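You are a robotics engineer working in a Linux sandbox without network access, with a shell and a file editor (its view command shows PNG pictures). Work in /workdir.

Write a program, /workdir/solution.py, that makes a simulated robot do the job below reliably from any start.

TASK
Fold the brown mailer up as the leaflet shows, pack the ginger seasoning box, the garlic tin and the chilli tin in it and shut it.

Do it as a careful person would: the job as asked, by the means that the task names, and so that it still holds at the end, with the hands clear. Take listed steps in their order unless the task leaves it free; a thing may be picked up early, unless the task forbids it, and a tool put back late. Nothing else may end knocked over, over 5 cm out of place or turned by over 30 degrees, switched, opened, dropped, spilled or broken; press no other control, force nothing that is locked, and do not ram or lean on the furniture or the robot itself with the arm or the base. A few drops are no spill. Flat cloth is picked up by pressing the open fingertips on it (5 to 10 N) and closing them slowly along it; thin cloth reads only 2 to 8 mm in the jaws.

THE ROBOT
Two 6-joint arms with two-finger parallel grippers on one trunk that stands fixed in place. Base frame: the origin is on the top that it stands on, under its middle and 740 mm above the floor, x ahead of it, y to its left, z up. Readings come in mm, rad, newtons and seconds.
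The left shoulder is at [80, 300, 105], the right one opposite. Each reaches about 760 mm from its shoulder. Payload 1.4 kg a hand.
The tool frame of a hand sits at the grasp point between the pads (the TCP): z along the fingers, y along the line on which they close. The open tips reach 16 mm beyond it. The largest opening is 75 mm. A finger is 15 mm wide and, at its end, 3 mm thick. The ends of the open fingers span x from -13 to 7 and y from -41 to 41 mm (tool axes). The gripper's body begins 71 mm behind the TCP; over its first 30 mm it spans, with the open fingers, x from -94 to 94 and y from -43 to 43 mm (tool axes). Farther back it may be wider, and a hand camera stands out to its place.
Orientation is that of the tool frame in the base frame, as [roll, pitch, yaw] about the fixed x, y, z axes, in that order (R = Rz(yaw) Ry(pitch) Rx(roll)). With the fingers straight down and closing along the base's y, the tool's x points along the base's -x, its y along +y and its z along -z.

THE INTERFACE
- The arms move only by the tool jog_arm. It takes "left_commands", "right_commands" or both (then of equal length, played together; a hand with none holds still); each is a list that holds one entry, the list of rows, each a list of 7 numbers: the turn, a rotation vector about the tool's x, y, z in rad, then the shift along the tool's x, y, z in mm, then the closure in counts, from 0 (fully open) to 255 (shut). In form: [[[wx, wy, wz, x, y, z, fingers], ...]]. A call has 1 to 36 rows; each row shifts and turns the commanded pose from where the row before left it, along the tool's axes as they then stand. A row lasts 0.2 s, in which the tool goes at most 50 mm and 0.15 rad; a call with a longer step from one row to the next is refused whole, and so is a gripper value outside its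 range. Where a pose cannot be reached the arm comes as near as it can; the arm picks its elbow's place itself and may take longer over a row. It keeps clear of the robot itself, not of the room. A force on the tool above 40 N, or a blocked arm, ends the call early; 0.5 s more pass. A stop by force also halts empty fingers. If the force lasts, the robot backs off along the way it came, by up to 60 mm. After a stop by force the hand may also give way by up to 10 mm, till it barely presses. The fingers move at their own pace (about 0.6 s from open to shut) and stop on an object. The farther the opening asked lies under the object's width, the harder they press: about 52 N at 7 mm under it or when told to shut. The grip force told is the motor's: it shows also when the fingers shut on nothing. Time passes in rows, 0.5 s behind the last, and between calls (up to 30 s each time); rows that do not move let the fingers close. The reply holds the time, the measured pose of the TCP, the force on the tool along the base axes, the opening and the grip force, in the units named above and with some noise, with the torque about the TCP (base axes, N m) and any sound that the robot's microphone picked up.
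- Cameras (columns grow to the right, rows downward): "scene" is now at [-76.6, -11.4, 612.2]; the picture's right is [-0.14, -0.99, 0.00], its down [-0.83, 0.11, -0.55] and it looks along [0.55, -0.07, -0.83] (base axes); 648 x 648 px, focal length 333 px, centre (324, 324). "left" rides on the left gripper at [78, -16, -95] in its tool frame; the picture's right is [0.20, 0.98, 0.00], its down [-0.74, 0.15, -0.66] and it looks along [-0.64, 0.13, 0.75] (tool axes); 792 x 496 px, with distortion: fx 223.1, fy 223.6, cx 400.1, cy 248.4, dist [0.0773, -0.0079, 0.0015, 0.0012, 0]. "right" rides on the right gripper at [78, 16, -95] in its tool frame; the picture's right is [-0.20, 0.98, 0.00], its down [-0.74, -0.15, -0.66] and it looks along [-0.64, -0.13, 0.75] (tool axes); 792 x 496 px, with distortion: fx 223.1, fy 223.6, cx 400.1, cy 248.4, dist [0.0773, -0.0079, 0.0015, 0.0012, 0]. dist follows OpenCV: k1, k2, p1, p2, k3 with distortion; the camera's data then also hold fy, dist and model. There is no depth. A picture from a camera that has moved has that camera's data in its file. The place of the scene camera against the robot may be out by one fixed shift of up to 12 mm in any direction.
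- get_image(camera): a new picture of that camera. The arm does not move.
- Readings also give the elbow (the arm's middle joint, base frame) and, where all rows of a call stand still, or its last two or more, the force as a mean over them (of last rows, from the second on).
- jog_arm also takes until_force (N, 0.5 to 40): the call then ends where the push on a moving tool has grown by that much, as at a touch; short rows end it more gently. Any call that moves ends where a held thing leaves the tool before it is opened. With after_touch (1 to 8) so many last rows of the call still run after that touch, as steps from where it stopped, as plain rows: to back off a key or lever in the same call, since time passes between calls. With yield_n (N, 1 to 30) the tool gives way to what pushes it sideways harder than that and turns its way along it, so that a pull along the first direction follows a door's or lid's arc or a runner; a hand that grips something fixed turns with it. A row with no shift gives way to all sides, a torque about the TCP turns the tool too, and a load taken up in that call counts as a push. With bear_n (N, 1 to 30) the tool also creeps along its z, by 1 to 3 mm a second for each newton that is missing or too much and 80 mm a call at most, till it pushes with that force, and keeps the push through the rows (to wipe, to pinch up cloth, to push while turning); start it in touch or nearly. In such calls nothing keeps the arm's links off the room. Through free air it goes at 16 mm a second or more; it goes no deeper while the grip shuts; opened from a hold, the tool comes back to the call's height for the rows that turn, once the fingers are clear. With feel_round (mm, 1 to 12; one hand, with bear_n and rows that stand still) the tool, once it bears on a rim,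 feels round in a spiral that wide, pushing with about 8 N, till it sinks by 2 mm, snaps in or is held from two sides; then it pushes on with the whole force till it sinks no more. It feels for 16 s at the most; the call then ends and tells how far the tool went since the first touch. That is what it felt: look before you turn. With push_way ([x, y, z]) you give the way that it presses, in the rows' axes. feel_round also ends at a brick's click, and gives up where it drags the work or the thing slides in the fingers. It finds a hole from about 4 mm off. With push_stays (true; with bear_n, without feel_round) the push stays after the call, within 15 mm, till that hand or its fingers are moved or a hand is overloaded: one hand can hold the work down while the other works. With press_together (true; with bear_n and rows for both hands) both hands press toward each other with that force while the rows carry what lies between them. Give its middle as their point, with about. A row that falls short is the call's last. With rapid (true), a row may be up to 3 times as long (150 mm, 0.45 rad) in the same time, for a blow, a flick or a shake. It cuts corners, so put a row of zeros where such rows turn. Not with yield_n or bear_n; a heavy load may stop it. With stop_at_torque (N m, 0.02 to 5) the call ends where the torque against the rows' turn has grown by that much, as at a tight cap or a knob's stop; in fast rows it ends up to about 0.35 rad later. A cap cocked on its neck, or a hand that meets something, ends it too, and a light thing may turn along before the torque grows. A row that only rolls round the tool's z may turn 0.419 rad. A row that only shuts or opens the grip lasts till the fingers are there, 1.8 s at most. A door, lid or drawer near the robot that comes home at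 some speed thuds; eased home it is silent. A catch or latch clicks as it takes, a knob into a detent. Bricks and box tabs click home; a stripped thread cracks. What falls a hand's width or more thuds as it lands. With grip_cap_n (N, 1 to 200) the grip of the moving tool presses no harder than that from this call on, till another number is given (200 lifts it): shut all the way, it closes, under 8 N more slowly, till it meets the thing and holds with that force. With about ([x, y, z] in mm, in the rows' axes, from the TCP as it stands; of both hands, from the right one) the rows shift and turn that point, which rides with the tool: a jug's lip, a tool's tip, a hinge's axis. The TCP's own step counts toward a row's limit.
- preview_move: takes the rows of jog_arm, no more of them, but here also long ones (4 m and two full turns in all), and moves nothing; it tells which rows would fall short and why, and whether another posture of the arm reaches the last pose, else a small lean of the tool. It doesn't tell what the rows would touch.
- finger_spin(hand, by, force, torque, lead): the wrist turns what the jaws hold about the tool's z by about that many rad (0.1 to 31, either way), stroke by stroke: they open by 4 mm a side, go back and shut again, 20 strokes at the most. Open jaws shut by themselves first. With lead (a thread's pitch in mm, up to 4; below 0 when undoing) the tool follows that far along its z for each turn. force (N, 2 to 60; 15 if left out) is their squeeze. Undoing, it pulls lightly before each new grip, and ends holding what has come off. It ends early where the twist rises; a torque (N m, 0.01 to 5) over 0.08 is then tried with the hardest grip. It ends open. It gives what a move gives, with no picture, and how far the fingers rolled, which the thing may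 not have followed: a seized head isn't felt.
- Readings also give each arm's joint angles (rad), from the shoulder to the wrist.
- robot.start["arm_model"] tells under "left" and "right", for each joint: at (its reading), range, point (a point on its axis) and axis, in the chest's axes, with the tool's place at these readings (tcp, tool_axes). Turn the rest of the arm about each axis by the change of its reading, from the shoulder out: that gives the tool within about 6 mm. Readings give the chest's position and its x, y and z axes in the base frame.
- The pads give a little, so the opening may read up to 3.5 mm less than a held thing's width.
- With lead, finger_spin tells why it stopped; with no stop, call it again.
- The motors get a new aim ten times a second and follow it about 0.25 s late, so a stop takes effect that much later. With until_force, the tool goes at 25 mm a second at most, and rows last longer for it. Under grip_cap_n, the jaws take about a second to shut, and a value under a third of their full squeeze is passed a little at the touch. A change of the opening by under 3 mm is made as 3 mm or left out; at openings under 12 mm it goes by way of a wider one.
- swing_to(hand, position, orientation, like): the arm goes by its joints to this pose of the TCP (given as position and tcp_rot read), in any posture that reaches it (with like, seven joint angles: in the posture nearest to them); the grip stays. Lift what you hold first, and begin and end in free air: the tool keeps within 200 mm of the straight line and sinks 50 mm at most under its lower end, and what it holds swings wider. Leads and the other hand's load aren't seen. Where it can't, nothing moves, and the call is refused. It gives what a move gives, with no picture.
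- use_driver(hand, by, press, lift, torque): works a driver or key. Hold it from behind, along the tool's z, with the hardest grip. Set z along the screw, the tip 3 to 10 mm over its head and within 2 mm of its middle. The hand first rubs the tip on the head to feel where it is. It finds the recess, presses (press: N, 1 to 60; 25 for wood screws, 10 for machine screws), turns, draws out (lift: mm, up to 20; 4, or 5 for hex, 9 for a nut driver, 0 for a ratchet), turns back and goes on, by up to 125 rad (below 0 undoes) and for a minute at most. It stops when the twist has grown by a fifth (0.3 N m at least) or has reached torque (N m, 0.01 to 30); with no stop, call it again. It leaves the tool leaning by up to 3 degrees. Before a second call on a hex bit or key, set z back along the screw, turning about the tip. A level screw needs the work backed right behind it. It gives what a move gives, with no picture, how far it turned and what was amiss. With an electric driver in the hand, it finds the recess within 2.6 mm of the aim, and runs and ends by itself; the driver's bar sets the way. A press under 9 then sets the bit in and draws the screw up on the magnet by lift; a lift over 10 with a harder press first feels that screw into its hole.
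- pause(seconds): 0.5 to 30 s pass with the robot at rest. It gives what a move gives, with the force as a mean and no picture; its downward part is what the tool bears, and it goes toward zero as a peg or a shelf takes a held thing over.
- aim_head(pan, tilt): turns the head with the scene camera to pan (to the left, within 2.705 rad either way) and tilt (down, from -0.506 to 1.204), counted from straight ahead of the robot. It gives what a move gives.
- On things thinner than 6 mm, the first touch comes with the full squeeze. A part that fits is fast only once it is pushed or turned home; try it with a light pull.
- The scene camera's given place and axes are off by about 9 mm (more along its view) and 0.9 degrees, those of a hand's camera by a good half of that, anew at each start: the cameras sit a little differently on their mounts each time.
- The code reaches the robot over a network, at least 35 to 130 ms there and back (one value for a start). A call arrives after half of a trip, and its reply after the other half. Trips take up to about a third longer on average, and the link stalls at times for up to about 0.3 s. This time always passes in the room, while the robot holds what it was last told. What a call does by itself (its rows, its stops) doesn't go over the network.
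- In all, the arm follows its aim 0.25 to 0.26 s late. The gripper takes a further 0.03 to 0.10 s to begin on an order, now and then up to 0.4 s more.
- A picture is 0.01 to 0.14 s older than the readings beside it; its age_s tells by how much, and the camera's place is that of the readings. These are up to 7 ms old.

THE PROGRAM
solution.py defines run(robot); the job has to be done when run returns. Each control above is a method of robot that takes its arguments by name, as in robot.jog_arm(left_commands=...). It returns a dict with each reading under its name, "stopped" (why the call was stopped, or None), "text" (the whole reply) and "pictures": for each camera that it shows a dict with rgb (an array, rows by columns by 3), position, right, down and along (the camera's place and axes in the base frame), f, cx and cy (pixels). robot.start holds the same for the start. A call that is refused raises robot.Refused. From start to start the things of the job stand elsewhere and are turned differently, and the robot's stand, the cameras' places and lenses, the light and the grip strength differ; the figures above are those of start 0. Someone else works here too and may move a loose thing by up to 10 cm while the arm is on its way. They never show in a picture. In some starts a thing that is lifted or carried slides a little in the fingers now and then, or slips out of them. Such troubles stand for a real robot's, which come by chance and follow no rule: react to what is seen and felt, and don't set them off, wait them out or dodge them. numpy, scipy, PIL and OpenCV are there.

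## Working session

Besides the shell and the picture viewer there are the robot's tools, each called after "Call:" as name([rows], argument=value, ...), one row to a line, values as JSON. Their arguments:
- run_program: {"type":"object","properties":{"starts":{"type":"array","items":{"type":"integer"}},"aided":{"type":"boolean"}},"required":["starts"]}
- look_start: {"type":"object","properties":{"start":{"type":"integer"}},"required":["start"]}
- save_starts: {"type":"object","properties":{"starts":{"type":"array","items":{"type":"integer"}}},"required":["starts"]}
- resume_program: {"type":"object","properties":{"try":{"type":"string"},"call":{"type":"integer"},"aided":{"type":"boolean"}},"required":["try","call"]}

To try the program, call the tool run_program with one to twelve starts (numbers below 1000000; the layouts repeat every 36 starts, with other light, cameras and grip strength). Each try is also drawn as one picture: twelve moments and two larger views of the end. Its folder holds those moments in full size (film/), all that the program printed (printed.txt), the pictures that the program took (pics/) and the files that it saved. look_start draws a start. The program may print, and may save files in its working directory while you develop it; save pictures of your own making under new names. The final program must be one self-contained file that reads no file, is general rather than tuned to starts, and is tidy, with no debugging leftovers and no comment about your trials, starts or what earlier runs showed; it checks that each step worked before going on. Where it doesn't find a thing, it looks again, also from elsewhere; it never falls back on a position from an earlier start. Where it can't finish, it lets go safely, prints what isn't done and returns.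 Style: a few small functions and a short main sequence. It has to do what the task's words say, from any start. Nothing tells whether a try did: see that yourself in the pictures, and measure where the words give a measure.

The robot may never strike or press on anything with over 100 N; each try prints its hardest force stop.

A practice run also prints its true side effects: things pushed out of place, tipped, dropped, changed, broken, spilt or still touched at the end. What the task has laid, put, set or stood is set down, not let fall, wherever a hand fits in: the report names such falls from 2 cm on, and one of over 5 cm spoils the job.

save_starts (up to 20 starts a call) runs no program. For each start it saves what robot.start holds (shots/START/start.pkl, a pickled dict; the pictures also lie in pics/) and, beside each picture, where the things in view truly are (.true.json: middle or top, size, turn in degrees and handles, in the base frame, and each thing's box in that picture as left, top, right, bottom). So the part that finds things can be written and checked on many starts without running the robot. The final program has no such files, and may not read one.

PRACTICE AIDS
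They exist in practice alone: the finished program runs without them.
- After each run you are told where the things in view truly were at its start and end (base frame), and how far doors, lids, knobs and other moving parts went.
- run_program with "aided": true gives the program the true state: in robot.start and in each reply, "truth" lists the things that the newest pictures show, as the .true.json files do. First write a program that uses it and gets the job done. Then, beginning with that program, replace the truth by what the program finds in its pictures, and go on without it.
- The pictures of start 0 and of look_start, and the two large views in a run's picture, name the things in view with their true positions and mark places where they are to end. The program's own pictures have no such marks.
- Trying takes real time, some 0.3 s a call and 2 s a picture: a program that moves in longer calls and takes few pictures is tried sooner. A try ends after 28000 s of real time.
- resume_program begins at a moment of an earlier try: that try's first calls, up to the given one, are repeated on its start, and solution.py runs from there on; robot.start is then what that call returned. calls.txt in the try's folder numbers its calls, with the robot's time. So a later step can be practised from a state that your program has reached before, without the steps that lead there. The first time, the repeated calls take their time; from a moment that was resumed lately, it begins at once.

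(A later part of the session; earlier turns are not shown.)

```bash
cd /workdir && cat src/d_view.py src/e_rig.py
```

```text
# ---------------------------------------------------------------- seeing

FINGER = np.array([(8, -1, 18), (8, 5, 18), (-15, -1, 10), (9, 1, -70), (9, 28, -70), (9, 27, -50),
                   (-70, 1, -55), (-70, 27, -55)], float)
BODY = np.array([(x, y, z) for x in (-90, 8) for y in (-50, 50) for z in (-110, -60)], float)
MAST = np.array([(-z / 4, 0, z, 55 if z < 40 else 30) for z in range(0, 400, 25)], float)


class View:
    """A picture with its camera's pose, and a mask of what the robot itself hides in it."""

    def __init__(self, picture, place, axes, arms=()):
        self.rgb, self.place, self.axes = picture['rgb'], place, axes
        self.f = vec(picture['f'], picture.get('fy', picture['f']))
        self.centre = vec(picture['cx'], picture['cy'])
        self.lens = picture.get('dist', np.zeros(5))
        smooth = cv2.GaussianBlur(self.rgb.astype(np.float32), (0, 0), 0.7)
        self.light = np.log(smooth.sum(2) + 30)
        brown = smooth[..., 0] - smooth[..., 2]
        self.brown = brown / max(np.percentile(brown, 95), 25)
        self.hidden = np.zeros(self.rgb.shape[:2], np.uint8)
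        self.hide(np.vstack([MAST] + [arm.balls(arm.q, arm.gap) * (1, 1, 1, 1.1) for arm in arms]), arms)

    def project(self, points, place=None, axes=None):
        local = (points - (self.place if place is None else place)) @ (self.axes if axes is None else axes).T
        x, y = (local[..., i] / np.maximum(local[..., 2], 1e-3) for i in (0, 1))
        k1, k2, p1, p2, _ = self.lens
        r2 = np.minimum(x * x + y * y, 5.0)
        k = 1 + k1 * r2 + k2 * r2 * r2
        return np.stack([x * k + 2 * p1 * x * y + p2 * (r2 + 2 * x * x),
                         y * k + p1 * (r2 + 2 * y * y) + 2 * p2 * x * y], -1).clip(-9, 9) * self.f + self.centre

    def hide(self, balls, arms):
        shapes = [vec(*middle) + radius * unit(np.array([(x, y, z) for x in (-1, 0, 1) for y in (-1, 0, 1)
                                                   for z in (-1, 0, 1)], float))
                  for *middle, radius in balls if np.linalg.norm(self.place - middle) > 150]
        for arm in arms:
            p, R = arm.pose()
            shapes += [p + part @ R.T for part in
                       (BODY, *((FINGER + Y * arm.gap / 2) * (1, s, 1) for s in (1, -1)))]
        for corners in shapes:
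            if ((corners - self.place) @ self.axes[2]).min() > 5:
                cv2.fillConvexPoly(self.hidden, cv2.convexHull(np.int32(self.project(corners))), 1)
        self.hidden = cv2.dilate(self.hidden, np.ones((7, 7)))

    def shows(self, points, pixels):
        inside = ((pixels > 3) & (pixels < vec(*self.hidden.shape[::-1]) - 4)).all(-1)
        return (inside & ((points - self.place) @ self.axes[2] > 20)
                & (self.sample(self.hidden, pixels, 0) == 0))

    @staticmethod
    def sample(image, pixels, order=1):
        return map_coordinates(image, [pixels[..., 1], pixels[..., 0]], order=order, mode='nearest')


def outline(view, state, chosen=slice(None)):
    """The box's visible edges in a view: panel, flat place, pixel, outward normal, and card behind or not."""
    poses = Rs, ts = panel_poses(state)
    panel, crease = EDGE_PANEL[chosen], EDGE_CREASE[chosen]
    R = Rs[panel]
    place, tangent, normal = (np.einsum('nij,nj->ni', R, a[chosen])
                              for a in (EDGE_PLACE, EDGE_TANGENT, EDGE_NORMAL))
    place += ts[panel]
    sight = unit(view.place - place)
    facing, side = (sight * R[:, :, 2]).sum(1), (sight * normal).sum(1)
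    flat = EDGE_PLACE[chosen] - Z * (CARD / 2 * np.sign(facing * side))[:, None]
    edge = np.einsum('nij,nj->ni', R, flat) + ts[panel]
    across = unit(np.cross(tangent, sight))
    across *= np.sign((across * normal).sum(1, keepdims=True) + 1e-9)
    pixel = view.project(edge)
    along = unit(view.project(edge + 0.5 * tangent) - pixel)[:, ::-1] * (1, -1)
    along *= np.sign(((view.project(edge + 0.5 * across) - pixel) * along).sum(1, keepdims=True) + 1e-9)
    distance = np.linalg.norm(view.place - place, axis=1)
    beyond = card_along(poses, view.place, edge + 2.5 * across, panel)
    seen = (view.shows(edge, pixel) & ((card_along(poses, view.place, edge - across, panel) - 1) * distance > -4)
            & (abs(beyond - 1) * distance > 6) & (abs((tangent * sight).sum(1)) < 0.95)
            & (~crease | (state[2 + panel] > 30)))
    return panel[seen], flat[seen], pixel[seen], along[seen], np.isfinite(beyond)[seen]


def edge_strength(view, pixel, normal, on_card, reach):
    """How much the picture looks like an edge of the card at each step along the normals."""
    steps = np.arange(-reach - 1, reach + 1.01, 0.5)
    at = pixel[:, None] + steps[:, None] * normal[:, None]
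    brown, light = view.sample(view.brown, at), view.sample(view.light, at)
    strength = np.where(on_card[:, None], 2 * abs(light[:, :-4] - light[:, 4:]), brown[:, :-4] - brown[:, 4:])
    return steps[2:-2], strength * (view.sample(view.hidden, at[:, 2:-2], 0) == 0)


def match_edges(view, state, reach):
    """Visible edge points with the pixel at which the picture shows them, and how many were looked for."""
    panel, flat, pixel, normal, on_card = outline(view, state)
    steps, strength = edge_strength(view, pixel, normal, on_card, reach)
    best = np.clip((strength * np.exp(-0.8 * (steps / reach) ** 2)).argmax(1), 1, len(steps) - 2)
    a, b, c = (strength[np.arange(len(best)), best + k] for k in (-1, 0, 1))
    offset = steps[best] + 0.5 * np.clip(0.5 * (a - c) / (a - 2 * b + c - 1e-6), -1, 1)
    found = b > 0.12
    return panel[found], flat[found], (pixel + offset[:, None] * normal)[found], normal[found], len(found)


def fit(views, state, spread, camera_spreads, reaches):
    """Fits the box's state and each camera's pose to the edges in the views.

    The spreads tell how far each may be off. Gives the state and the share of edge points that match."""
    free = np.flatnonzero(spread)
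    poses = [(view.place, view.axes) for view in views]
    scale = np.r_[spread[free], np.repeat(camera_spreads, 3)]
    x, start = np.zeros(len(scale)), state.copy()

    def unpack(x):
        now = start.copy()
        now[free] += x[:len(free)]
        return now, [(place + d[:3], axes @ rot(np.radians(d[3:])))
                     for (place, axes), d in zip(poses, x[len(free):].reshape(-1, 6))]

    def residuals(x):
        now, cameras = unpack(x)
        Rs, ts = panel_poses(now)
        return np.concatenate([x / scale] + [
            0.5 * ((view.project(np.einsum('nij,nj->ni', Rs[panel], flat) + ts[panel], *camera) - pixel)
                   * normal).sum(1)
            for view, camera, (panel, flat, pixel, normal, _) in zip(views, cameras, matches)])

    for reach in reaches:
        matches = [match_edges(view, state, reach) for view in views]
        x = solve(residuals, x, (reach / 4, max(reach / 12, 0.3)), slice(len(x), None))
        state, cameras = unpack(x)
        for view, camera in zip(views, cameras):
            view.place, view.axes = camera
    good = np.sum(abs(residuals(x)[len(x):]) < 0.6)
    return state, good / max(sum(m[4] for m in matches), 1), good


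def search_place(view, state, shift, swivel):
    """Slides and turns the box's silhouette to where it best parts brown from what is not brown."""
    panel, flat, _, normal, on_card = outline(view, state)
    (Rs, ts), middle, across = panel_poses(state), vec(*state[:2], 0), (1.5 + shift / 50) * normal[~on_card]
    points = (np.einsum('nij,nj->ni', Rs[panel], flat) + ts[panel] - middle)[~on_card]
    steps = np.linspace(-shift, shift, 2 * int(1.5 * shift ** 0.5) + 1)
    offsets, found = np.array([(x, y, 0) for x in steps for y in steps]), []
    for angle in np.linspace(-swivel, swivel, 11):
        at = view.project(points @ turn(Z, angle).T + middle + offsets[:, None])
        step = (view.sample(view.brown, at - across) - view.sample(view.brown, at + across)).clip(-0.3, 0.5)
        score = (step * (view.sample(view.hidden, at, 0) == 0)).sum(1)
        found.append((score.max(), *offsets[score.argmax(), :2], angle))
    return state + np.r_[max(found)[1:], np.zeros(16)]


def edge_score(views, state):
    """How well the box's edges, in a state, lie on edges in the views."""
    strengths = [edge_strength(view, *outline(view, state)[2:], 1)[1].max(1) for view in views]
    return (np.concatenate(strengths).clip(0, 0.35) - 0.17).sum()


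def measure(views, box, doubts, shift=25):
    """The box's state in the views (the scene first), and the share of its edges that are found.

    The doubts give the range of angles in which a crease is sought afresh; all others are taken as near."""
    spread = np.r_[15, 15, 5, np.full(16, 2.5)]
    spread[[2 + NAMES.index(name) for name in doubts]] = 10
    cameras = [(0.3, 0.05)] + [(1, 0.25)] * (len(views) - 1)
    box = box.bent({})
    for reaches in ((6, 4), (3, 2.5)):
        if reaches[0] > 3:
            box.state = search_place(views[0], box.state, shift, 5 + shift / 4)
        for name, (low, high) in doubts.items():
            angles, expected = np.arange(low, high + 1, 3), box[name]
            box[name] = max(angles, key=lambda a: edge_score(views, box.bent({name: a}).state) - abs(a - expected) / 300)
        box.state, share, _ = fit(views, box.state, spread, cameras, reaches)
    return box.state, share


def table_map(view, height, step=5.0, area=((-200, 620), (-700, 760))):
    """The picture laid on a level plane: the points, their colours and whether each is in sight."""
    x, y = np.meshgrid(*(np.arange(*span, step) for span in area), indexing='ij')
    points = np.dstack([x, y, 0 * x + height])
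    pixels = view.project(points)
    colours = cv2.remap(view.rgb, *np.float32(pixels).transpose(2, 0, 1), cv2.INTER_LINEAR)
    return points, np.float32(colours), view.shows(points, pixels)


def warmth(colours):
    return (colours[..., 0] - colours[..., 2]) / (colours.sum(-1) + 20)


def best_placing(evidence, points, shape, headings):
    """Lays a shape (a square mask about its origin) over a map: best score, place and heading."""
    found, middle = [], (len(shape) - 1) / 2
    for degrees in headings:
        turned = cv2.warpAffine(shape, cv2.getRotationMatrix2D((middle, middle), degrees, 1), shape.shape)
        ring = cv2.dilate(turned, np.ones((9, 9))) - turned
        kernel = turned / turned.sum() - ring / ring.sum()
        score = cv2.filter2D(evidence, -1, kernel, borderType=cv2.BORDER_CONSTANT)
        found.append((score.max(), *points.reshape(-1, 3)[score.argmax(), :2], degrees))
    return max(found)


def find_blank(view):
    """The flat blank in a picture of the scene camera, or None."""
    points, colours, seen = table_map(view, CARD)
    warm = warmth(colours)
    warm -= np.median(warm[seen & (abs(points[..., 0] - 150) < 150)].clip(max=np.percentile(warm[seen], 40)))
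    shape = np.float32(np.pad(LABELS >= 0, ((25, 176), (75, 76)))[::5, ::5])
    evidence = np.float32((np.clip(warm / 0.15, 0, 1) - 0.5) * seen)
    _, *placing = best_placing(evidence, points, shape, range(-180, 180, 4))
    box = Box(*placing)
    box.state, share, _ = fit([view], box.state, np.r_[60, 60, 20, np.zeros(16)], (9, 0.9), (10, 6, 4, 3))
    return box if share > 0.6 else None


def find_table_edge(view):
    """The x of the table's front edge, where its grey gives way to the warmer floor."""
    points, colours, seen = table_map(view, 0, 2.0)
    warm = np.where(seen & (abs(points[..., 1] + 30) < 420), warmth(colours), np.nan)
    rows = np.flatnonzero(abs(points[:, 0, 0] - 400) < 130)
    steps = [np.nanmedian(warm[i + 1:i + 6].mean(0) - warm[i - 5:i].mean(0)) for i in rows]
    return points[rows[np.nanargmax(steps)], 0, 0]


def tinted(colours, hues, least):
    hue, saturation, value = cv2.split(cv2.cvtColor(colours / 255, cv2.COLOR_RGB2HSV))
    return ((hue - hues[0]) % 360 < hues[1] - hues[0]) & (saturation > least) & (value > 0.15)


def find_goods(view, name, floor=BOARD_TOP):
    """Where one of the goods stands on a floor of some height, and the heading of its length; or None."""
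    goods, step = GOODS[name], 2.0
    points, colours, seen = table_map(view, floor + 12, step, ((-80, 470), (-400, 760)))
    mask = cv2.morphologyEx(np.uint8(tinted(colours, goods.hues, goods.saturation) & seen), cv2.MORPH_CLOSE, np.ones((7, 7)))
    found = []
    for contour in cv2.findContours(mask, cv2.RETR_EXTERNAL, cv2.CHAIN_APPROX_NONE)[0]:
        hull = cv2.convexHull(contour)[:, 0]
        if len(hull) > 3 and cv2.dilate(np.uint8(~seen), np.ones((3, 3)))[hull[:, 1], hull[:, 0]].mean() < 0.1:
            flat = np.float32(points[hull[:, 1], hull[:, 0], :2])
            middle, sides, angle = cv2.minAreaRect(flat)
            misfit = abs(vec(*sorted(sides)) - 3 - (goods.width, goods.length)).max()
            found.append((misfit, *middle, angle + 90 * (sides[1] > sides[0])))
    if found and min(found)[0] < 14:
        _, x, y, angle = min(found)
        return vec(x, y, floor), angle
    return None


def find_board(view, near):
    """The middle of the white board near a point, and the heading of its length; or None."""
    points, colours, seen = table_map(view, BOARD_TOP, 4.0, near[:2, None] + (-300, 300))
    on_it = np.any([tinted(colours, goods.hues, goods.saturation) for goods in GOODS.values()], 0)
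    pale = np.log(colours.min(-1) + 10)
    level = np.percentile(pale[seen & (np.linalg.norm(points - near, axis=-1) < 120)], 90) if seen.any() else 0
    evidence = np.float32(np.where(on_it, 0, np.clip(3 * (pale - level) + 1, -1, 1)) * seen)
    shape = np.float32(np.pad(np.ones((69, 33)), ((10, 10), (28, 28))))
    score, x, y, angle = best_placing(evidence, points, shape, range(0, 180, 2))
    return (vec(x, y, BOARD_TOP), angle) if score > 0.4 and np.hypot(*(near[:2] - (x, y))) < 170 else None


# ---------------------------------------------------------------- moving

TIP = 16.0
OPEN, SHUT = 75.0, 0.0
DETOURS = np.array([(0, 0, 0), (0, 0, 50), (0, 50, 0), (0, 50, 50), (60, 0, 20), (-40, 40, 0), (0, 0, 100), (0, 100, 0),
                    (0, 90, 90), (50, 50, 50), (-40, 90, 40), (100, 0, 60), (30, -60, 50)], float)


def lean(toward, degrees, camera):
    """Tool axes: fingers down with the camera on the given side, then leant to point toward a way."""
    return turn(unit(np.cross(toward, Z)), degrees) @ frame(-Z, camera)


def tip_at(point, R, opening, finger=0):
    """The goal that puts one fingertip (+1, -1: on that side of the tool's y; 0: their middle) at a point."""
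    return point - R @ vec(0, finger * opening / 2, TIP), R, opening


class Rig:
    """The robot, moved in true poses."""

    def __init__(self, robot):
        self.robot = robot
        self.arms = {hand: Arm(hand, robot.start) for hand in HANDS}
        self.box = None
        self.sightings = []
        self.scene_error = np.zeros(3), np.eye(3)
        self.clicks = 0

    def take(self, reply):
        for arm in self.arms.values():
            arm.read(reply)
        self.clicks += reply['text'].count('click')
        return reply

    def play(self, plans, hold=0, **options):
        """Runs each hand's list of (joint angles, opening). Gives why it ended early, or None."""
        done, count = 0, max(map(len, plans.values())) + hold
        while done < count:
            batch = range(done, min(done + 36, count))
            slack = {hand: [(arm.aim, arm.opening)] for hand, arm in self.arms.items() if arm.slack}
            rows = {hand + '_commands': [[self.arms[hand].row(*plan[min(i, len(plan) - 1)]) for i in batch]]
                    for hand, plan in {**slack, **plans}.items()}
            reply = self.take(self.robot.jog_arm(**rows, **options))
            stopped, done = reply['stopped'], batch.stop
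            for arm in self.arms.values():
                arm.slack = bool(stopped)
                if stopped:
                    arm.told = arm.reading
            if stopped and 'left the tool' in stopped:
                row = re.search(r'row (\d+)', stopped)
                done = min(batch.start + int(row[1]) if row else done, count - 1)
            elif stopped or 'out of reach' in reply['text']:
                for hand in plans:
                    self.arms[hand].forget_aim()
                return stopped or 'out of reach'
        return None

    def move(self, paths, pace=30, **options):
        """Takes each hand through its goals (place, axes, opening) in straight lines, pace mm to a row."""
        plans = {hand: [] for hand in paths}
        last = {hand: self.arms[hand].goal for hand in paths}
        for goals in zip(*paths.values()):
            steps = {hand: (p - last[hand][0], log(last[hand][1].T @ R), opening - last[hand][2])
                     for hand, (p, R, opening) in zip(paths, goals)}
            count = 1 + int(max(max(np.linalg.norm(shift), 330 * np.linalg.norm(spin), abs(change) / 2)
                                for shift, spin, change in steps.values()) / pace)
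            for hand, (shift, spin, change) in steps.items():
                p, R, opening = last[hand]
                for s in np.arange(1, count + 1) / count:
                    q, room = self.arms[hand].joints(p + shift * s, R @ rot(spin * s))
                    if room < 0:
                        raise Failed(f'the {hand} arm cannot reach {np.round(p + shift * s)}')
                    plans[hand].append((q, opening + change * s))
            last = dict(zip(paths, goals))
        return self.play(plans, **options)

    def route(self, hand, goal, floor, detour):
        """A plan by the joints that is shifted by a detour on its way, and how near it comes to the box."""
        arm, (p, R, opening) = self.arms[hand], goal
        p0, R0, _ = last = arm.goal
        corners, room = zip(*(arm.joints(*pose) for pose in ((p0 + detour, R0), (p + detour, R), (p, R))))
        if room[-1] < 0:
            raise Failed(f'the {hand} arm cannot reach {np.round(p)}')
        corners = [arm.aim, *corners]
        fine = [arm.pose(a + (b - a) * s) for a, b in zip(corners, corners[1:])
                for s in np.linspace(0, 1, 2 + int(60 * abs(b - a).max()))]
        for place, _ in fine:
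            place[2] = max(place[2], min(floor, p[2], p0[2]))
        plan = []
        for (place, axes), (ahead, then) in zip(fine, fine[1:]):
            if np.linalg.norm(ahead - last[0]) > 36 or np.linalg.norm(log(then.T @ last[1])) > 0.115:
                plan.append((arm.joints(place, axes)[0], opening))
                last = place, axes
        plan.append((corners[-1], opening))
        card = cKDTree(self.box.cloud() if self.box else [-1000 * Z])
        gaps = [min(20, (card.query(balls[:, :3])[0] - balls[:, 3]).min())
                for balls in (arm.balls(*step) for step in [(arm.aim, arm.opening), *plan])]
        return plan, min(gaps) - min(gaps[0], gaps[-1]) - 100 * (detour.any() and min(room) < 0.02)

    def swing(self, goals, floor=60):
        """Takes each hand to its goal round the box, with the tool no lower than floor on the way."""
        plans = {}
        for hand, goal in goals.items():
            routes = []
            for detour in DETOURS * (1, SIDE[hand], 1):
                plan, gap = self.route(hand, goal, floor, detour)
                if gap > max((best for _, best in routes), default=-np.inf):
                    free = self.allows(hand, [q for q, _ in plan[::-1 - len(plan) // 30][::-1]])
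                    routes.append((plan, gap - 200 * (not free)))
                if routes[-1][1] > -2:
                    break
            plans[hand] = max(routes, key=lambda route: route[1])[0]
            self.arms[hand].trim /= 2
        return self.play(plans, hold=1)

    def reach(self, hand, goals, tolerance, pace=30):
        """Moves a hand through free air, and pushes its joints the last bit to their aim."""
        arm = self.arms[hand]
        self.move({hand: goals}, pace, hold=2)
        for _ in range(3):
            (p, R), (aim, axes, _) = arm.pose(), arm.goal
            if np.linalg.norm(p - aim + TIP * (R - axes)[:, 2]) < tolerance:
                break
            arm.trim = np.clip(arm.trim + 0.8 * (arm.aim - arm.q), -0.03, 0.03)
            self.play({hand: [(arm.aim, arm.opening)]}, hold=1)

    def allows(self, hand, joints):
        """Whether the robot lets the arm take these joint angles one after another."""
        poses = [self.arms[hand].told] + [fk(hand, q)[:2] for q in joints]
        rows = [[*map(float, log(R0.T @ R)), *map(float, R0.T @ (p - p0)), 128]
                for (p0, R0), (p, R) in zip(poses, poses[1:])]
        return self.robot.preview_move(**{hand + '_commands': [rows]})['text'].startswith('every')

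    def can(self, hand, goals, margin=0.04):
        """Whether the arm can take these poses without coming to a joint's end or meeting the robot."""
        joints, room = zip(*(self.arms[hand].joints(p, R) for p, R, _ in goals))
        return min(room) > margin and self.allows(hand, joints)

    def choose(self, hand, paths):
        """The first of some paths that the arm can follow."""
        for goals in paths:
            if self.can(hand, goals):
                return goals
        raise Failed(f'the {hand} arm finds no way to reach the place')

    def view(self, camera):
        picture = self.robot.get_image(camera=camera)['pictures'][camera]
        if camera in HANDS:
            return View(picture, *self.arms[camera].camera(), self.arms.values())
        shift, twist = self.scene_error
        axes = np.array([picture[k] for k in ('right', 'down', 'along')])
        return View(picture, picture['position'] + shift, twist @ axes, self.arms.values())

    def aim_head(self, point):
        self.take(self.robot.aim_head(pan=float(np.arctan2(point[1], point[0] + 100)), tilt=float(
            np.clip(np.arctan2(610, np.hypot(point[0] + 80, point[1])), 0, 1.2))))

    def park(self, *hands):
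        self.swing({hand: (vec(300, 300 * SIDE[hand], 300), lean(X, 45, -X), OPEN) for hand in hands}, 150)


# ---------------------------------------------------------------- calibrating

def survey_poses(rig, hand, box, count):
    """Poses with widely differing wrist angles from which the hand camera sees the blank."""
    arm, random, found, chosen = rig.arms[hand], np.random.default_rng(0), [], []
    middle = box.middle + Y * SIDE[arm.hand] * np.clip(-SIDE[arm.hand] * box.middle[1] - 100, 0, 150)
    for _ in range(4000):
        p = middle + random.uniform((-90, -160, 80), (120, 160, 190))
        R = lean(heading(random.uniform(0, 360)), random.uniform(0, 48), heading(random.uniform(0, 360)))
        q, room = arm.joints(p, R)
        place, axes = arm.camera(q)
        wrist = p + R @ WRIST
        if (room > 0.2 and q[1] > -0.2 and axes[2, 2] < -0.5 and wrist[1] * SIDE[arm.hand] > -60
                and min(np.hypot(*point[:2]) for point in (p, place, wrist)) > 160
                and np.hypot(*(wrist - base_of(arm.hand))[:2]) > 170
                and np.linalg.norm(place - axes[2] * place[2] / axes[2, 2] - middle) < 110):
            found.append((q, (p, R, OPEN)))
    while found and len(chosen) < count:
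        found.sort(key=lambda a: min((np.linalg.norm(a[0] - b[0]) for b in chosen), default=0))
        q, goal = found.pop()
        if rig.can(hand, [goal]):
            chosen.append((q, goal))
    return [goal for _, goal in sorted(chosen, key=lambda a: a[0][5])]


def adjust(rig, box):
    """Fits both arms' errors and the blank's place to where the hand cameras found themselves."""
    places = 1 + max(sighting[0] for sighting in rig.sightings)

    def residuals(x):
        for arm, error in zip(rig.arms.values(), x[:30].reshape(2, 15)):
            arm.set_error(error)
        parts = [x[:30] / np.tile(ARM_ERROR, 2)]
        for index, hand, q, state, place, axes in rig.sightings:
            shift = x[30 + 3 * index:][:3]
            middle, R = vec(*state[:2], 0), turn(Z, shift[2])
            p, A = rig.arms[hand].camera(q)
            parts += [(middle + R @ (place - middle) + vec(*shift[:2], 0) - p) / 0.9,
                      np.degrees(log(A.T @ axes @ R.T)) / 0.3]
        return np.concatenate(parts + [x[30:] / 50])

    x = solve(residuals, np.zeros(30 + 3 * places), (100, 10, 4, 2, 2), slice(30, None))
    box.state[:3] = rig.sightings[-1][3][:3] + x[-3:]
    return np.median(abs(residuals(x)[30:]))


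def calibrate(rig, box, hands, count=7):
    """Looks at the flat blank from several poses of each hand, to learn the arms' errors and its place."""
    index = 1 + max((sighting[0] for sighting in rig.sightings), default=-1)
    for hand in hands:
        before = len(rig.sightings)
        for goal in survey_poses(rig, hand, box, count):
            rig.swing({hand: goal}, 80)
            view = rig.view(hand)
            _, share, matched = fit([view], box.state, np.zeros(19), (20, 5), (30, 25, 15, 15, 8, 4, 2.5))
            if share > 0.6 and matched > 80:
                rig.sightings.append((index, hand, rig.arms[hand].q, box.state.copy(), view.place, view.axes))
        rig.park(hand)
        if len(rig.sightings) < before + count // 2:
            raise Failed(f'the {hand} camera does not see the blank well enough')
    if adjust(rig, box) > 2:
        raise Failed('the pictures of the blank do not agree')
    rig.scene_error = np.zeros(3), np.eye(3)
    view = rig.view('scene')
    place, axes = view.place, view.axes
    if fit([view], box.state, np.zeros(19), (9, 0.9), (20, 10, 6, 4, 3))[1] < 0.6:
        raise Failed('the blank is not where the hands saw it')
    rig.scene_error = view.place - place, view.axes @ axes.T


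def look(rig, box, doubts, *hands):
    """Measures the mailer anew. The doubts give, for creases that were worked, the least, likely and most angle."""
    box.state = box.bent({name: likely for name, (_, likely, _) in doubts.items()}).state
    ranges, found = {name: (low, high) for name, (low, _, high) in doubts.items()}, []
    for shift in (25, 120):
        found.append(measure([rig.view(camera) for camera in ('scene', *hands)], box, ranges, shift))
        if found[-1][1] > 0.75:
            break
    state, share = max(found, key=lambda f: f[1])
    if share < 0.5:
        raise Failed('the mailer does not look as it should')
    box.state = state
```

```bash
cd /workdir && cat src/f_skills.py
```

```text
# ---------------------------------------------------------------- handling
# At the folding place the front wall faces the robot, so v grows toward the right hand.

WALL = 63.5
SET = 28  # rows for which a fold is held, so that the card keeps it
SIGN = {'left': '-', 'right': '+'}


def backed(goal, by, way=None):
    """The same goal, drawn back along the fingers (or shifted along a way)."""
    p, R, opening = goal
    return p + by * (-R[:, 2] if way is None else way), R, opening


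def room_for(arm, goals):
    return min(arm.joints(p, R)[1] for p, R, _ in goals)


def corner(R):
    """How far the middle of a leaning fingertip lies above its lower corner."""
    return 7 * abs(R[2, 0]) * Z


def outward(box, hand, degrees=0):
    """The level way from the box to a hand's side, or turned from there toward the front."""
    a = np.radians(degrees)
    return box.way(np.sin(a), -SIDE[hand] * np.cos(a), 0)


def stand_by(rig, box, *hands):
    """Takes hands to the side, where they are clear of the box and their cameras see it."""
    goals = {}
    for hand in hands:
        out = outward(box, hand, 45)
        place = vec(max(box.middle[0] - 40, 240), SIDE[hand] * max(270 + SIDE[hand] * box.middle[1], 250), 170)
        goals[hand] = place, lean(-out, 10, out), SHUT
    rig.swing(goals, 120)


def hold(rig, hand, box):
    """Presses the base down with the fingertips, the hand leaning off to its own side and to the front."""
    arm = rig.arms[hand]

    def path(v, tilt, swivel):
        out = outward(box, hand, swivel)
        R = lean(-out, tilt, out)
        point = box.at(25, -SIDE[hand] * v, CARD)
        goal = tip_at(point + corner(R), R, SHUT)
        return [backed(backed(goal, 60), 60, Z), backed(goal, 50, Z), backed(goal, 5, Z), goal,
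                arm.pressing(goal, -18 * Z, point)]

    goals = rig.choose(hand, (path(v, tilt, swivel) for tilt, swivel in ((45, 45), (40, 35)) for v in (25, 0, -20)))
    rig.swing({hand: goals[0]})
    rig.reach(hand, goals[1:3], 3)
    rig.move({hand: goals[3:]}, 5)
    return goals[3]


def let_go(rig, hand, goal):
    rig.move({hand: [backed(goal, 3, Z)]}, 8)
    rig.move({hand: [backed(goal, 50, Z), backed(backed(goal, 70), 70, Z)]})


def lever(rig, hand, box, panel, spots, leans):
    """One fingertip presses into the crease, the other shuts on the flap's edge, and the hand leans in."""
    arm, (_, point, flat, _) = rig.arms[hand], PANELS[panel]
    way, wide = box.way(*flat), min(WALL * np.cos(np.radians(box[panel])) + 10, OPEN)

    def on_pivot(stance, angle, opening, up=0):
        pivot, R, _ = stance
        return tip_at(pivot + up * Z, turn(np.cross(way, Z), angle) @ R, opening, -np.sign(R[:, 1] @ way))

    def pressing(stance, angle, gap, opening):
        return *arm.pressing(on_pivot(stance, angle, gap), -18 * Z, stance[0])[:2], opening

    stances = [(box.at(*(point - 2 * flat)[:2] + along * abs(flat[1::-1]), CARD), frame(-Z, side * np.cross(way, Z)), far)
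               for far in leans for along in spots for side in (1, -1)]
    stance = next((s for s in stances if rig.can(hand, [
        on_pivot(s, -2, wide, 70), pressing(s, -2, wide, wide), pressing(s, s[2], 60, 60), on_pivot(s, s[2], 40, 3),
        on_pivot(s, s[2], OPEN, 3), on_pivot(s, 0, OPEN, 80)], 0.06)), None)
    if stance is None:
        raise Failed(f'the {hand} arm finds no way to the {panel} flap')
    rig.swing({hand: on_pivot(stance, -2, wide, 70)})
    rig.reach(hand, [on_pivot(stance, -2, wide, 4)], 1.5)
    rig.move({hand: [on_pivot(stance, -2, wide), pressing(stance, -2, wide, wide)]}, 5)
    rig.play({hand: [(arm.aim, SHUT)]}, hold=4, grip_cap_n=22)
    gap = arm.gap
    far = stance[2] if gap > 15 else 20 * (panel == 'front')  # shut jaws have drawn the flap upright already
    rig.move({hand: [pressing(stance, a, gap, SHUT) for a in np.linspace(0, far, 6)[1:]]}, 20)
    arm.opening = wide = min(gap + 12, OPEN)
    rig.move({hand: [on_pivot(stance, far, wide, 3), on_pivot(stance, far / 2, OPEN, 12), on_pivot(stance, 0, OPEN, 80)]},
             grip_cap_n=200)


def carry(rig, hand, box, place):
    """Pinches the front wall, slides the blank to a place and turns it there as far as the wrist goes."""
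    arm, wide = rig.arms[hand], WALL * np.cos(np.radians(box['front'])) + 20
    shift, spin = place[:2] - box.state[:2], (place[2] - box.state[2] + 45) % 360 - 45
    stages = [Box(*box.state[:3] + (*shift * min(i / 5, 1), spin * max(i - 5, 0) / 18)) for i in range(24)]

    def path(v, side, count):
        def at(stage, up, opening, u=55):
            R = frame(-Z, stage.way(0, side, 0))
            return tip_at(stage.at(u, v, 10.5 + up), R, opening, -np.sign(R[:, 1] @ stage.way(1, 0, 0)))

        end = stages[count - 1]
        return ([at(box, 70, wide, 50), at(box, 0, wide, 50), at(box, 0, SHUT)]
                + [at(stage, 5, SHUT) for stage in stages[:count]]
                + [at(end, 1, SHUT), at(end, 1, 30, 52), at(end, 20, 55, 50), at(end, 100, 60, 50)]), end

    options = (path(v, side, count) for count in range(24, 3, -2) for v in (-30, 30) for side in (1, -1))
    goals, end = next((option for option in options if rig.can(hand, option[0], 0.08)), (None, None))
    if goals is None:
        raise Failed(f'the {hand} arm finds no way to turn the blank')
    rig.swing({hand: goals[0]})
    rig.reach(hand, goals[1:2], 3)
    rig.move({hand: goals[2:3]}, 15, hold=3)
    rig.move({hand: goals[3:-3]}, 25)
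    rig.move({hand: goals[-3:]}, 20)
    box.state[:3] = end.state[:3]


def fold_back(rig, box):
    """The left hand forks the overhanging lid and lifts it; then it grips it and bears the back wall down."""
    arm, inward = rig.arms['left'], box.way(0, 1, 0)

    def fork(back, lid, opening, clear=0, v=-86, push=0, press=0):
        state = box.bent({'back': back, 'lid': lid})
        up, along = state.way(0, 0, 1, 'lid'), state.way(1, 0, 0, 'lid')
        point = state.at(-146, v, -clear, 'lid')
        R = frame(inward + along * np.interp(back, (0, 100), (0, 0.5))
                  + up * np.interp(back, (0, 105, 160), (-0.36, 0, 0.45)), along)
        return arm.pressing(tip_at(point, R, opening, -np.sign(R[:, 1] @ up)), push * up - press * Z, point)

    holder = hold(rig, 'right', box)
    start = box['back']
    rig.swing({'left': backed(fork(start, 0, 70, 14, -185), 60, Z)})
    rig.move({'left': [fork(start, 0, 70, 14, -185), fork(start, 0, 70, 14)]}, 20)
    rig.move({'left': [fork(a, 5, np.interp(a, (0, 100), (70, 20)), push=a / 45)
                       for a in np.linspace(start, 105, 9)]}, 22)
    rig.move({'left': [fork(112, -12, SHUT, push=3)]}, 5, hold=4, grip_cap_n=25)
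    rig.move({'left': [fork(124, -22, SHUT, push=4)]}, 10)
    rig.move({'left': [fork(124, -22, SHUT, push=2.5, press=4)]}, 10)
    let_go(rig, 'right', holder)
    stand_by(rig, box, 'right')
    rig.move({'left': [fork(back, -20, SHUT, push=1, press=press) for back, press in ((134, 6), (142, 12), (147, 24), (151, 32))]}, 8, hold=SET)
    rig.move({'left': [fork(back, lid, SHUT) for back, lid in ((140, -20), (125, -12), (105, -5), (94, 0))]}, 15)
    rig.move({'left': [fork(92, 0, 50, 25), fork(92, 0, 50, 25, -190)]}, grip_cap_n=200)


def on_front(rig, hand, box, angle, opening, press=0):
    """The goal that has the top of the front wall between the fingers, with the hand leaning off to its side."""
    state, out = box.bent({'front': angle}), outward(box, hand)
    R = frame(state.way(-1, 0, 0, 'front') - out * np.tan(np.radians(34)), out)
    point = state.at(95, -SIDE[hand] * 52, CARD / 2, 'front')
    return rig.arms[hand].pressing(tip_at(point, R, opening), -press * Z, point)


def grip_front(rig, hand, box, angle, place):
    """Takes the mailer by its front wall, slides it to a place and presses it down with the wall at an angle."""
    goal = on_front(rig, hand, box, box['front'], 40)
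    rig.swing({hand: backed(goal, 90, Z)}, 130)
    rig.reach(hand, [goal], 3)
    rig.move({hand: [on_front(rig, hand, box, box['front'], SHUT)]}, hold=3)
    box.state[:3] = place
    rig.move({hand: [on_front(rig, hand, box, box['front'], SHUT)]}, 10, hold=1)
    tilt_front(rig, hand, box, angle)


def tilt_front(rig, hand, box, angle):
    rig.move({hand: [on_front(rig, hand, box, a, SHUT, 10) for a in np.linspace(box['front'], angle, 3)]}, 8)
    box['front'] = angle


def release_front(rig, hand, box):
    goal = on_front(rig, hand, box, box['front'], 40)
    rig.move({hand: [(*goal[:2], SHUT), goal, backed(goal, 90, Z)]}, 20)


def fold_front_ear(rig, box, hand):
    """One finger leads the ear round its crease; then the jaws press it toward the wall."""
    s, out = -SIDE[hand], outward(box, hand)
    inward, down = box.way(0, 0, 1, 'front'), box.way(-1, 0, 0, 'front')

    def path(tilt, slant):
        def at(n, e, opening):
            R = frame(down - out * np.tan(np.radians(tilt)) + inward * np.tan(np.radians(slant)), out)
            return tip_at(box.at(86, s * (95 + e), n, 'front'), R, opening, np.sign(R[:, 1] @ inward))

        return [backed(at(-26, 36, SHUT), 70, Z), at(-26, 36, SHUT), at(0, 36, SHUT), at(24, 27, 26), at(36, 2, 44),
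                at(34, -24, 38), at(26, -30, 27), at(44, -26, 46), at(56, 0, 58), backed(at(56, 10, 60), 80, Z)]

    goals = rig.choose(hand, [path(tilt, slant) for slant in (0, -10, -18) for tilt in (20, 10, 30)])
    rig.swing({hand: goals[0]}, 130)
    rig.move({hand: goals[1:7]}, 12, hold=SET)
    rig.move({hand: goals[7:]}, 18)


def fold_back_ear(rig, box, hand):
    """A fingertip sweeps a back ear in and well past square."""
    arm, s, ear = rig.arms[hand], -SIDE[hand], 'back ear' + SIGN[hand]

    def path(first):
        def on_ear(angle, off=0, push=0):
            state = box.bent({ear: angle})
            out = outward(box, hand, np.interp(angle, (40, 140), (first, 40)))
            R = lean(-out, 56, np.cross(out, Z) * s)
            point = state.at(-71, s * 137, -6 - off, ear)
            return arm.pressing(tip_at(point, R, SHUT), push * state.way(0, 0, 1, ear), point)

        start = min(box[ear], 90)
        return ([backed(on_ear(start, 18), 70), on_ear(start, 18)]
                + [on_ear(a, push=a / 90) for a in np.linspace(start, 150, 8)]
                + [on_ear(a) for a in (125, 95, 65)] + [backed(on_ear(60, 8), 70)])

    goals = rig.choose(hand, map(path, (0, 10, 20, 30)))
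    rig.swing({hand: goals[0]})
    rig.move({hand: goals[1:10]}, 16, hold=SET)
    rig.move({hand: goals[10:]}, 20)


def raise_back(rig, box, hand):
    """A fingertip behind the root of a wing nudges the back wall upright."""
    def path(swivel):
        out = outward(box, hand, swivel)
        R = lean(-out, 45, np.cross(out, Z) * -SIDE[hand])

        def behind(angle, v, off):
            state = box.bent({'back': angle, 'lid': 0})
            return tip_at(state.at(-160, -SIDE[hand] * v, -6 - off, 'lid'), R, SHUT)

        start = behind(box['back'], 175, 25)
        return [backed(start, 30), behind(box['back'], 98, 25), behind(80, 98, 0), behind(97, 98, 0),
                behind(70, 98, 15), behind(70, 180, 15)]

    goals = rig.choose(hand, map(path, (0, 10, 20)))
    rig.swing({hand: goals[0]}, 130)
    rig.move({hand: goals[:4]}, 15, hold=2)
    rig.move({hand: goals[4:]}, 20)


def roll_side(rig, box, hand):
    """A finger gets under a side flap and raises it, the jaws roll it over, and the palm presses its tabs home."""
    s, arm = -SIDE[hand], rig.arms[hand]
    out, back = outward(box, hand), box.way(-1, 0, 0)

    def at(v, h, tilt, opening=SHUT, push=(0, 0)):
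        R = turn(np.cross(-out, Z), tilt) @ lean(back, np.interp(tilt, (0, 45), (20, 0)), -back)
        point = box.at(4, s * v, h)
        goal = tip_at(point + corner(R), R, opening, -np.sign(R[:, 1] @ out))
        return arm.pressing(goal, -push[0] * out - push[1] * Z, point)

    def astride(angle, radius, outer_v, outer_h, push):
        v, h = 98 - radius * np.sin(np.radians(angle)), 65 + radius * np.cos(np.radians(angle))
        return at(v, h, np.degrees(np.arctan2(h - outer_h, outer_v - v)), np.hypot(outer_v - v, h - outer_h), push)

    def jaws(u, h, slant, opening, v=95, press=0):
        R = lean(back, slant, -back)
        return arm.pressing(tip_at(box.at(u, s * v, h) + corner(R), R, opening), -press * Z, box.at(20, s * 95, 66))

    rig.swing({hand: at(245, 70, 45)})
    rig.reach(hand, [at(245, 7, 45)], 2)
    rig.move({hand: [at(212, 7, 45)]}, 12)
    rig.move({hand: [at(98 + r * np.cos(np.radians(a)), r * np.sin(np.radians(a)), 50, push=(a / 50, 0))
                     for a, r in ((12, 100), (25, 98), (38, 97), (50, 96))]
              + [at(135, 88, 50, 44, (1, 0)), at(100, 94, 50, 50, (1, 0))]}, 15)
    rig.move({hand: [astride(25, 29, 112, 56, (2, 0)), astride(50, 30, 107, 52, (3, 2)),
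                     astride(75, 32, 105, 50, (2, 3)), astride(100, 34, 104, 48, (1, 4)),
                     astride(125, 36, 104, 42, (0, 4)), astride(140, 40, 104, 36, (0, 3))]}, 8, hold=SET)
    heard = rig.clicks
    rig.move({hand: [jaws(4, 28, 20, 42, 83), jaws(4, 20, 20, 30, 89), jaws(4, 20, 20, 13)]}, 5, hold=2)
    rig.move({hand: [jaws(4, 22, 20, 17), jaws(-20, 22, 35, 17), jaws(-43, 24, 48, 17)]}, 8)
    for _ in range(3):
        rig.move({hand: [jaws(-43, 22, 48, SHUT)]}, hold=3)
        rig.move({hand: [jaws(-43, 22, 48, SHUT)]}, hold=2, grip_cap_n=9)
        rig.move({hand: [jaws(-43, 14, 48, SHUT), jaws(-43, 13, 48, SHUT, press=12)]}, 4, hold=3)
        rig.move({hand: [jaws(-43, 13, 48, 16, press=12)]}, hold=2, grip_cap_n=200)
        rig.move({hand: [jaws(-43, 24, 48, 16)]}, 8)
        if rig.clicks > heard:
            break
    rig.move({hand: [jaws(-43, 24, 48, 30), jaws(-20, 100, 40, 30)]}, 15)
    return rig.clicks > heard


# ---------------------------------------------------------------- shutting

def fold_tuck(rig, box, hand):
    """The jaws take the tuck flap by its corner and turn it about its crease."""
    arm, s, out = rig.arms[hand], -SIDE[hand], outward(box, hand)

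    def path(slant, back):
        def at(tuck, opening, lid=box['lid']):
            state = box.bent({'lid': lid, 'tuck': tuck})
            down = state.way(1, 0, 0, 'tuck')
            R = frame(-out + down * np.tan(np.radians(slant)), down)
            return tip_at(state.at(-256, s * 58, CARD / 2, 'tuck'), R, opening)

        start, lid = box['tuck'], box['lid']
        return ([backed(at(start, 50), 70), at(start, 50), at(start, SHUT)]
                + [at(a, SHUT, np.interp(a, (0, 125), (lid, back))) for a in np.linspace(start, 125, 8)[1:]]
                + [at(a, SHUT, np.interp(a, (70, 125), (lid, back))) for a in (100, 75)]
                + [at(72, 40), backed(at(72, 40), 70)])

    goals = rig.choose(hand, [path(slant, back) for slant in (30, 20, 40, 10) for back in (box['lid'], -22)])
    rig.swing({hand: goals[0]}, 150)
    rig.move({hand: goals[:3]}, 20, hold=3)
    rig.move({hand: goals[3:10]}, 22, hold=SET)
    rig.move({hand: goals[10:]}, 22)


def fold_wing(rig, box, hand, squeeze=13):
    """One finger leads a wing round its crease; then the jaws press it toward the lid."""
    s, out = -SIDE[hand], outward(box, hand)
    inward, down = box.way(0, 0, 1, 'lid'), box.way(1, 0, 0, 'lid')

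    def path(tilt):
        R = frame(-out + down * np.tan(np.radians(tilt)), down)

        def at(n, e, opening):
            return tip_at(box.at(-171, s * (87.4 + e), n, 'lid'), R, opening, np.sign(R[:, 1] @ inward))

        give = 10 * (box['wing' + SIGN[hand]] < 45)  # the lid leans forward before a flat wing turns
        return [at(-28, 90, SHUT), at(-28, 40, SHUT), at(0, 40, SHUT), at(19 + give, 37, 30), at(33 + give, 25, 50),
                at(40 + give, 5, 60), at(37 + give / 2, -18, 54), at(28, -34, 34), at(squeeze, -38, squeeze),
                at(44, -30, 48), at(64, 0, 68), at(64, 70, 68)]

    goals = rig.choose(hand, map(path, (25, 32, 40)))
    rig.swing({hand: goals[0]}, 130)
    rig.move({hand: goals[1:9]}, 12, hold=SET)
    rig.move({hand: goals[9:]}, 18)


def on_lid(box, angle, u, v, clear=0):
    """A point over the outside of the lid when that leans forward by an angle from upright."""
    return box.bent({'lid': angle + 90 - box['back']}).at(u, v, -clear, 'lid')


def lower_lid(rig, box, hand):
    """A fingertip bears straight down on the tuck flap, which folds the lid and takes the wings into the box."""
    out, start = outward(box, hand), box['back'] + box['lid'] - 90

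    def path(swivel):
        R = lean(-out, swivel, out)

        def at(angle, clear=0):
            tuck = box['tuck'] + np.interp(angle - start, (0, 15), (0, 10))
            state = box.bent({'lid': angle + 90 - box['back'], 'tuck': tuck})
            return tip_at(state.at(-262, 0, -clear, 'tuck') + corner(R) / 2, R, SHUT)

        return [backed(at(start), 20, Z), *map(at, np.linspace(start, 73, 9)), at(55), at(38), backed(at(36), 50, Z)]

    goals = rig.choose(hand, map(path, (20, 30, 40)))
    rig.swing({hand: goals[0]}, 215)
    rig.move({hand: goals[1:10]}, 10, hold=SET)
    rig.move({hand: goals[10:]}, 15)


def brace(rig, box, hand):
    """Stands the fingertips behind the back wall, so that the box cannot slide away."""
    def path(swivel):
        out = outward(box, hand, swivel)
        goal = tip_at(box.at(-62, 0, 35), lean(-out, 45, out), SHUT)
        away = backed(goal, 35, box.way(-1, 0, 0))
        return [backed(away, 30), away, goal]

    goals = rig.choose(hand, map(path, (-30, -22, -15)))
    rig.swing({hand: goals[0]})
    rig.move({hand: goals[1:]}, 15, hold=1)
    return goals[1::-1]


def tuck_in(rig, box, hand):
    """A fingertip turns the tuck flap inward and draws it down behind the front wall."""
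    arm, out = rig.arms[hand], outward(box, hand)
    start = min(box['back'] + box['lid'] - 90, 48)

    def path(swivel):
        R = frame(box.way(-0.1, 0, -1) - out * np.tan(np.radians(swivel)), out)

        def at(angle, tuck, clear=0, push=0):
            state = box.bent({'lid': angle + 90 - box['back'], 'tuck': tuck})
            point = state.at(-268, 0, -clear, 'tuck')
            goal = tip_at(point + corner(R) / 2, R, OPEN, np.sign(R[:, 1] @ box.way(1, 0, 0)))
            return arm.pressing(goal, push * state.way(0, 0, 1, 'tuck'), point)

        first = at(box['back'] + box['lid'] - 90, box['tuck'], 8)
        turning = [at(start, tuck, push=(tuck - 50) / 25) for tuck in np.linspace(box['tuck'], 120, 5)]
        return [backed(first, 40, Z), first, *turning, at(56, 120, push=3), at(65, 114, push=3),
                at(66, 100), at(64, 90, 8), backed(at(64, 90, 8), 70, Z)]

    goals = rig.choose(hand, map(path, (20, 30, 10)))
    rig.swing({hand: goals[0]}, 180)
    rig.reach(hand, goals[1:2], 1.5)
    rig.move({hand: goals[2:9]}, 8, hold=1)
    rig.move({hand: goals[9:]}, 12)


def press_lid(rig, box, hand):
    """A fingertip presses the lid home."""
    arm, out = rig.arms[hand], outward(box, hand)
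    R, start = lean(-out, 20, out), box['back'] + box['lid'] - 90

    def at(angle, clear=0, press=0):
        point = on_lid(box, angle, -212, 0, clear)
        return arm.pressing(tip_at(point + corner(R), R, SHUT), -press * Z, point)

    rig.swing({hand: at(start, 40)}, 150)
    rig.move({hand: [at(a, press=2) for a in np.linspace(start, 88, 4)] + [at(93, press=8)]}, 8, hold=2 * SET)
    rig.move({hand: [at(85), at(85, 60)]}, 12)


# ---------------------------------------------------------------- packing

LOOKOUTS = np.array([(240, 500, 0), (130, 590, 0), (270, 300, 0), (250, 80, 0), (300, 620, 0), (270, -150, 0)], float)


def homeward(point):
    """Headings for the left hand's camera side at a point, from the easiest on."""
    return np.degrees(np.arctan2(*(base_of('left') - point)[1::-1])) + vec(0, 40, -40, 80, -80, 110, -110)


def look_down(rig, point):
    """A picture that the left hand's camera takes from well above a point."""
    spots = (point + X * ahead for ahead in (0, 50, 100))
    goals = ([backed(tip_at(spot, lean(-heading(side), tilt, heading(side)), OPEN), 180)]
             for spot in spots for tilt in (0, 15, 30) for side in homeward(spot))
    rig.swing({'left': rig.choose('left', goals)[0]}, 120)
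    return rig.view('left')


def seek(rig, name, last=None):
    """Looks for one of the goods: where it was last seen, then all over the table."""
    for point in ([] if last is None else [last]) + [None, *LOOKOUTS]:
        found = find_goods(rig.view('scene') if point is None else look_down(rig, point), name)
        if found:
            return found
    raise Failed(f'the {name} is not to be seen')


def seek_board(rig, near):
    for offset in (0, 0, 0), (40, -50, 0), (40, 50, 0):
        found = find_board(look_down(rig, near + offset), near)
        if found:
            return found
    raise Failed('the board is not to be seen')


def drag_board(rig, board, place):
    """The open fingertips press on the board on either side of its middle and draw it to a place."""
    arm, (middle, length) = rig.arms['left'], board

    def path(side):
        R = frame(-Z, heading(length + side))

        def at(point, up=0, press=0):
            return arm.pressing(tip_at(point + up * Z, R, OPEN), -press * Z, point)

        return ([at(middle, 70), at(middle, 5)] + [at(point, press=9) for point in way] + [at(place, 4), at(place, 70)])

    near, far = sorted((middle, place), key=lambda point: point[1])
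    round_base = near + (np.clip(min(255, far[0]) - near[0], 0, None), min(15, far[1] - near[1]), 0)
    way = [middle, round_base, (round_base + place) / 2, place + 5 * unit(place - round_base)]
    goals = rig.choose('left', map(path, (0, 180, 90, -90, 45, -45, 135, -135)))
    rig.swing({'left': goals[0]})
    rig.reach('left', goals[1:2], 2, 15)
    rig.move({'left': goals[2:3]}, 5)
    rig.move({'left': goals[3:-2]}, 12)
    rig.move({'left': goals[-2:]}, 12)


def push_right(rig, box, by):
    """The left hand's open fingertips push the shut box to the right."""
    out = outward(box, 'left')
    touch = tip_at(box.at(0, -102, 30), lean(-out, 20, out), OPEN)
    end = backed(touch, by, -Y)
    rig.swing({'left': backed(touch, 25, out + 2 * Z)})
    rig.move({'left': [backed(touch, 12, out), touch, end, backed(end, 12, out), backed(end, 25, out + 2 * Z)]}, 15)
    box.state[1] -= by


def grasp_at(point, camera, tilt, opening):
    """The goal that has the fingertips low on the sides of a thing that stands on a point."""
    R = lean(-heading(camera), tilt, heading(camera))
    return tip_at(point + 5 * Z + corner(R) + 4 * heading(camera), R, opening)


def pick(rig, name, found, board):
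    """The left hand looks at one of the goods from close by, and lifts it. Tells whether it holds it."""
    arm, goods = rig.arms['left'], GOODS[name]

    def path(point, length):
        sides = homeward(point)
        if goods.length > goods.width:
            sides = sorted((length, length + 180), key=lambda side: -np.cos(np.radians(side - sides[0])))
        goals = (grasp_at(point, side, goods.lean, OPEN) for side in sides)
        return rig.choose('left', ([backed(goal, 70, Z), backed(goal, 22, Z), goal] for goal in goals))

    rig.swing({'left': path(*found)[0]})
    found = find_goods(rig.view('left'), name, floor_at(found[0], board))
    if not found:
        return False
    goals = path(*found)
    rig.swing({'left': goals[0]})
    rig.reach('left', goals[1:2], 1.5)
    rig.reach('left', goals[2:], 2, 12)
    rig.play({'left': [(arm.aim, SHUT)]}, hold=5, grip_cap_n=25)
    if abs(arm.gap - goods.width) > 6:
        rig.play({'left': [(arm.aim, OPEN)]}, hold=3, grip_cap_n=200)
    rig.move({'left': [backed(arm.goal, 28, Z)]}, 12)
    return abs(arm.gap - goods.width) < 6


def floor_at(point, board):
    """The height of what a thing stands on."""
    middle, length = board
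    return BOARD_TOP * (abs((point - middle) @ turn(Z, length))[:2] < BOARD_CORNERS[-1, :2]).all()


def put(rig, box, name):
    """The left hand sets what it holds down in its place in the box. Tells whether it held it to the end."""
    arm, goods = rig.arms['left'], GOODS[name]
    goal = grasp_at(box.at(0, goods.place, CARD), box.state[2] + goods.side, goods.lean, SHUT)
    beside = backed(goal, 175 + goods.place, outward(box, 'left'))
    rig.swing({'left': backed(beside, 35, Z)}, 50)
    rig.move({'left': [backed(beside, 78, Z), backed(goal, 78, Z)]}, 25)
    rig.reach('left', [backed(goal, 55, Z)], 2, 15)
    if arm.gap > goods.width - 6:
        rig.move({'left': [goal]}, 10, hold=1)
    held = abs(arm.gap - goods.width) < 6
    rig.move({'left': [(*arm.goal[:2], goods.width + 7)]}, hold=2, grip_cap_n=200)
    rig.move({'left': [backed(goal[:2] + (arm.opening,), 85, Z)]}, 15)
    return held
```

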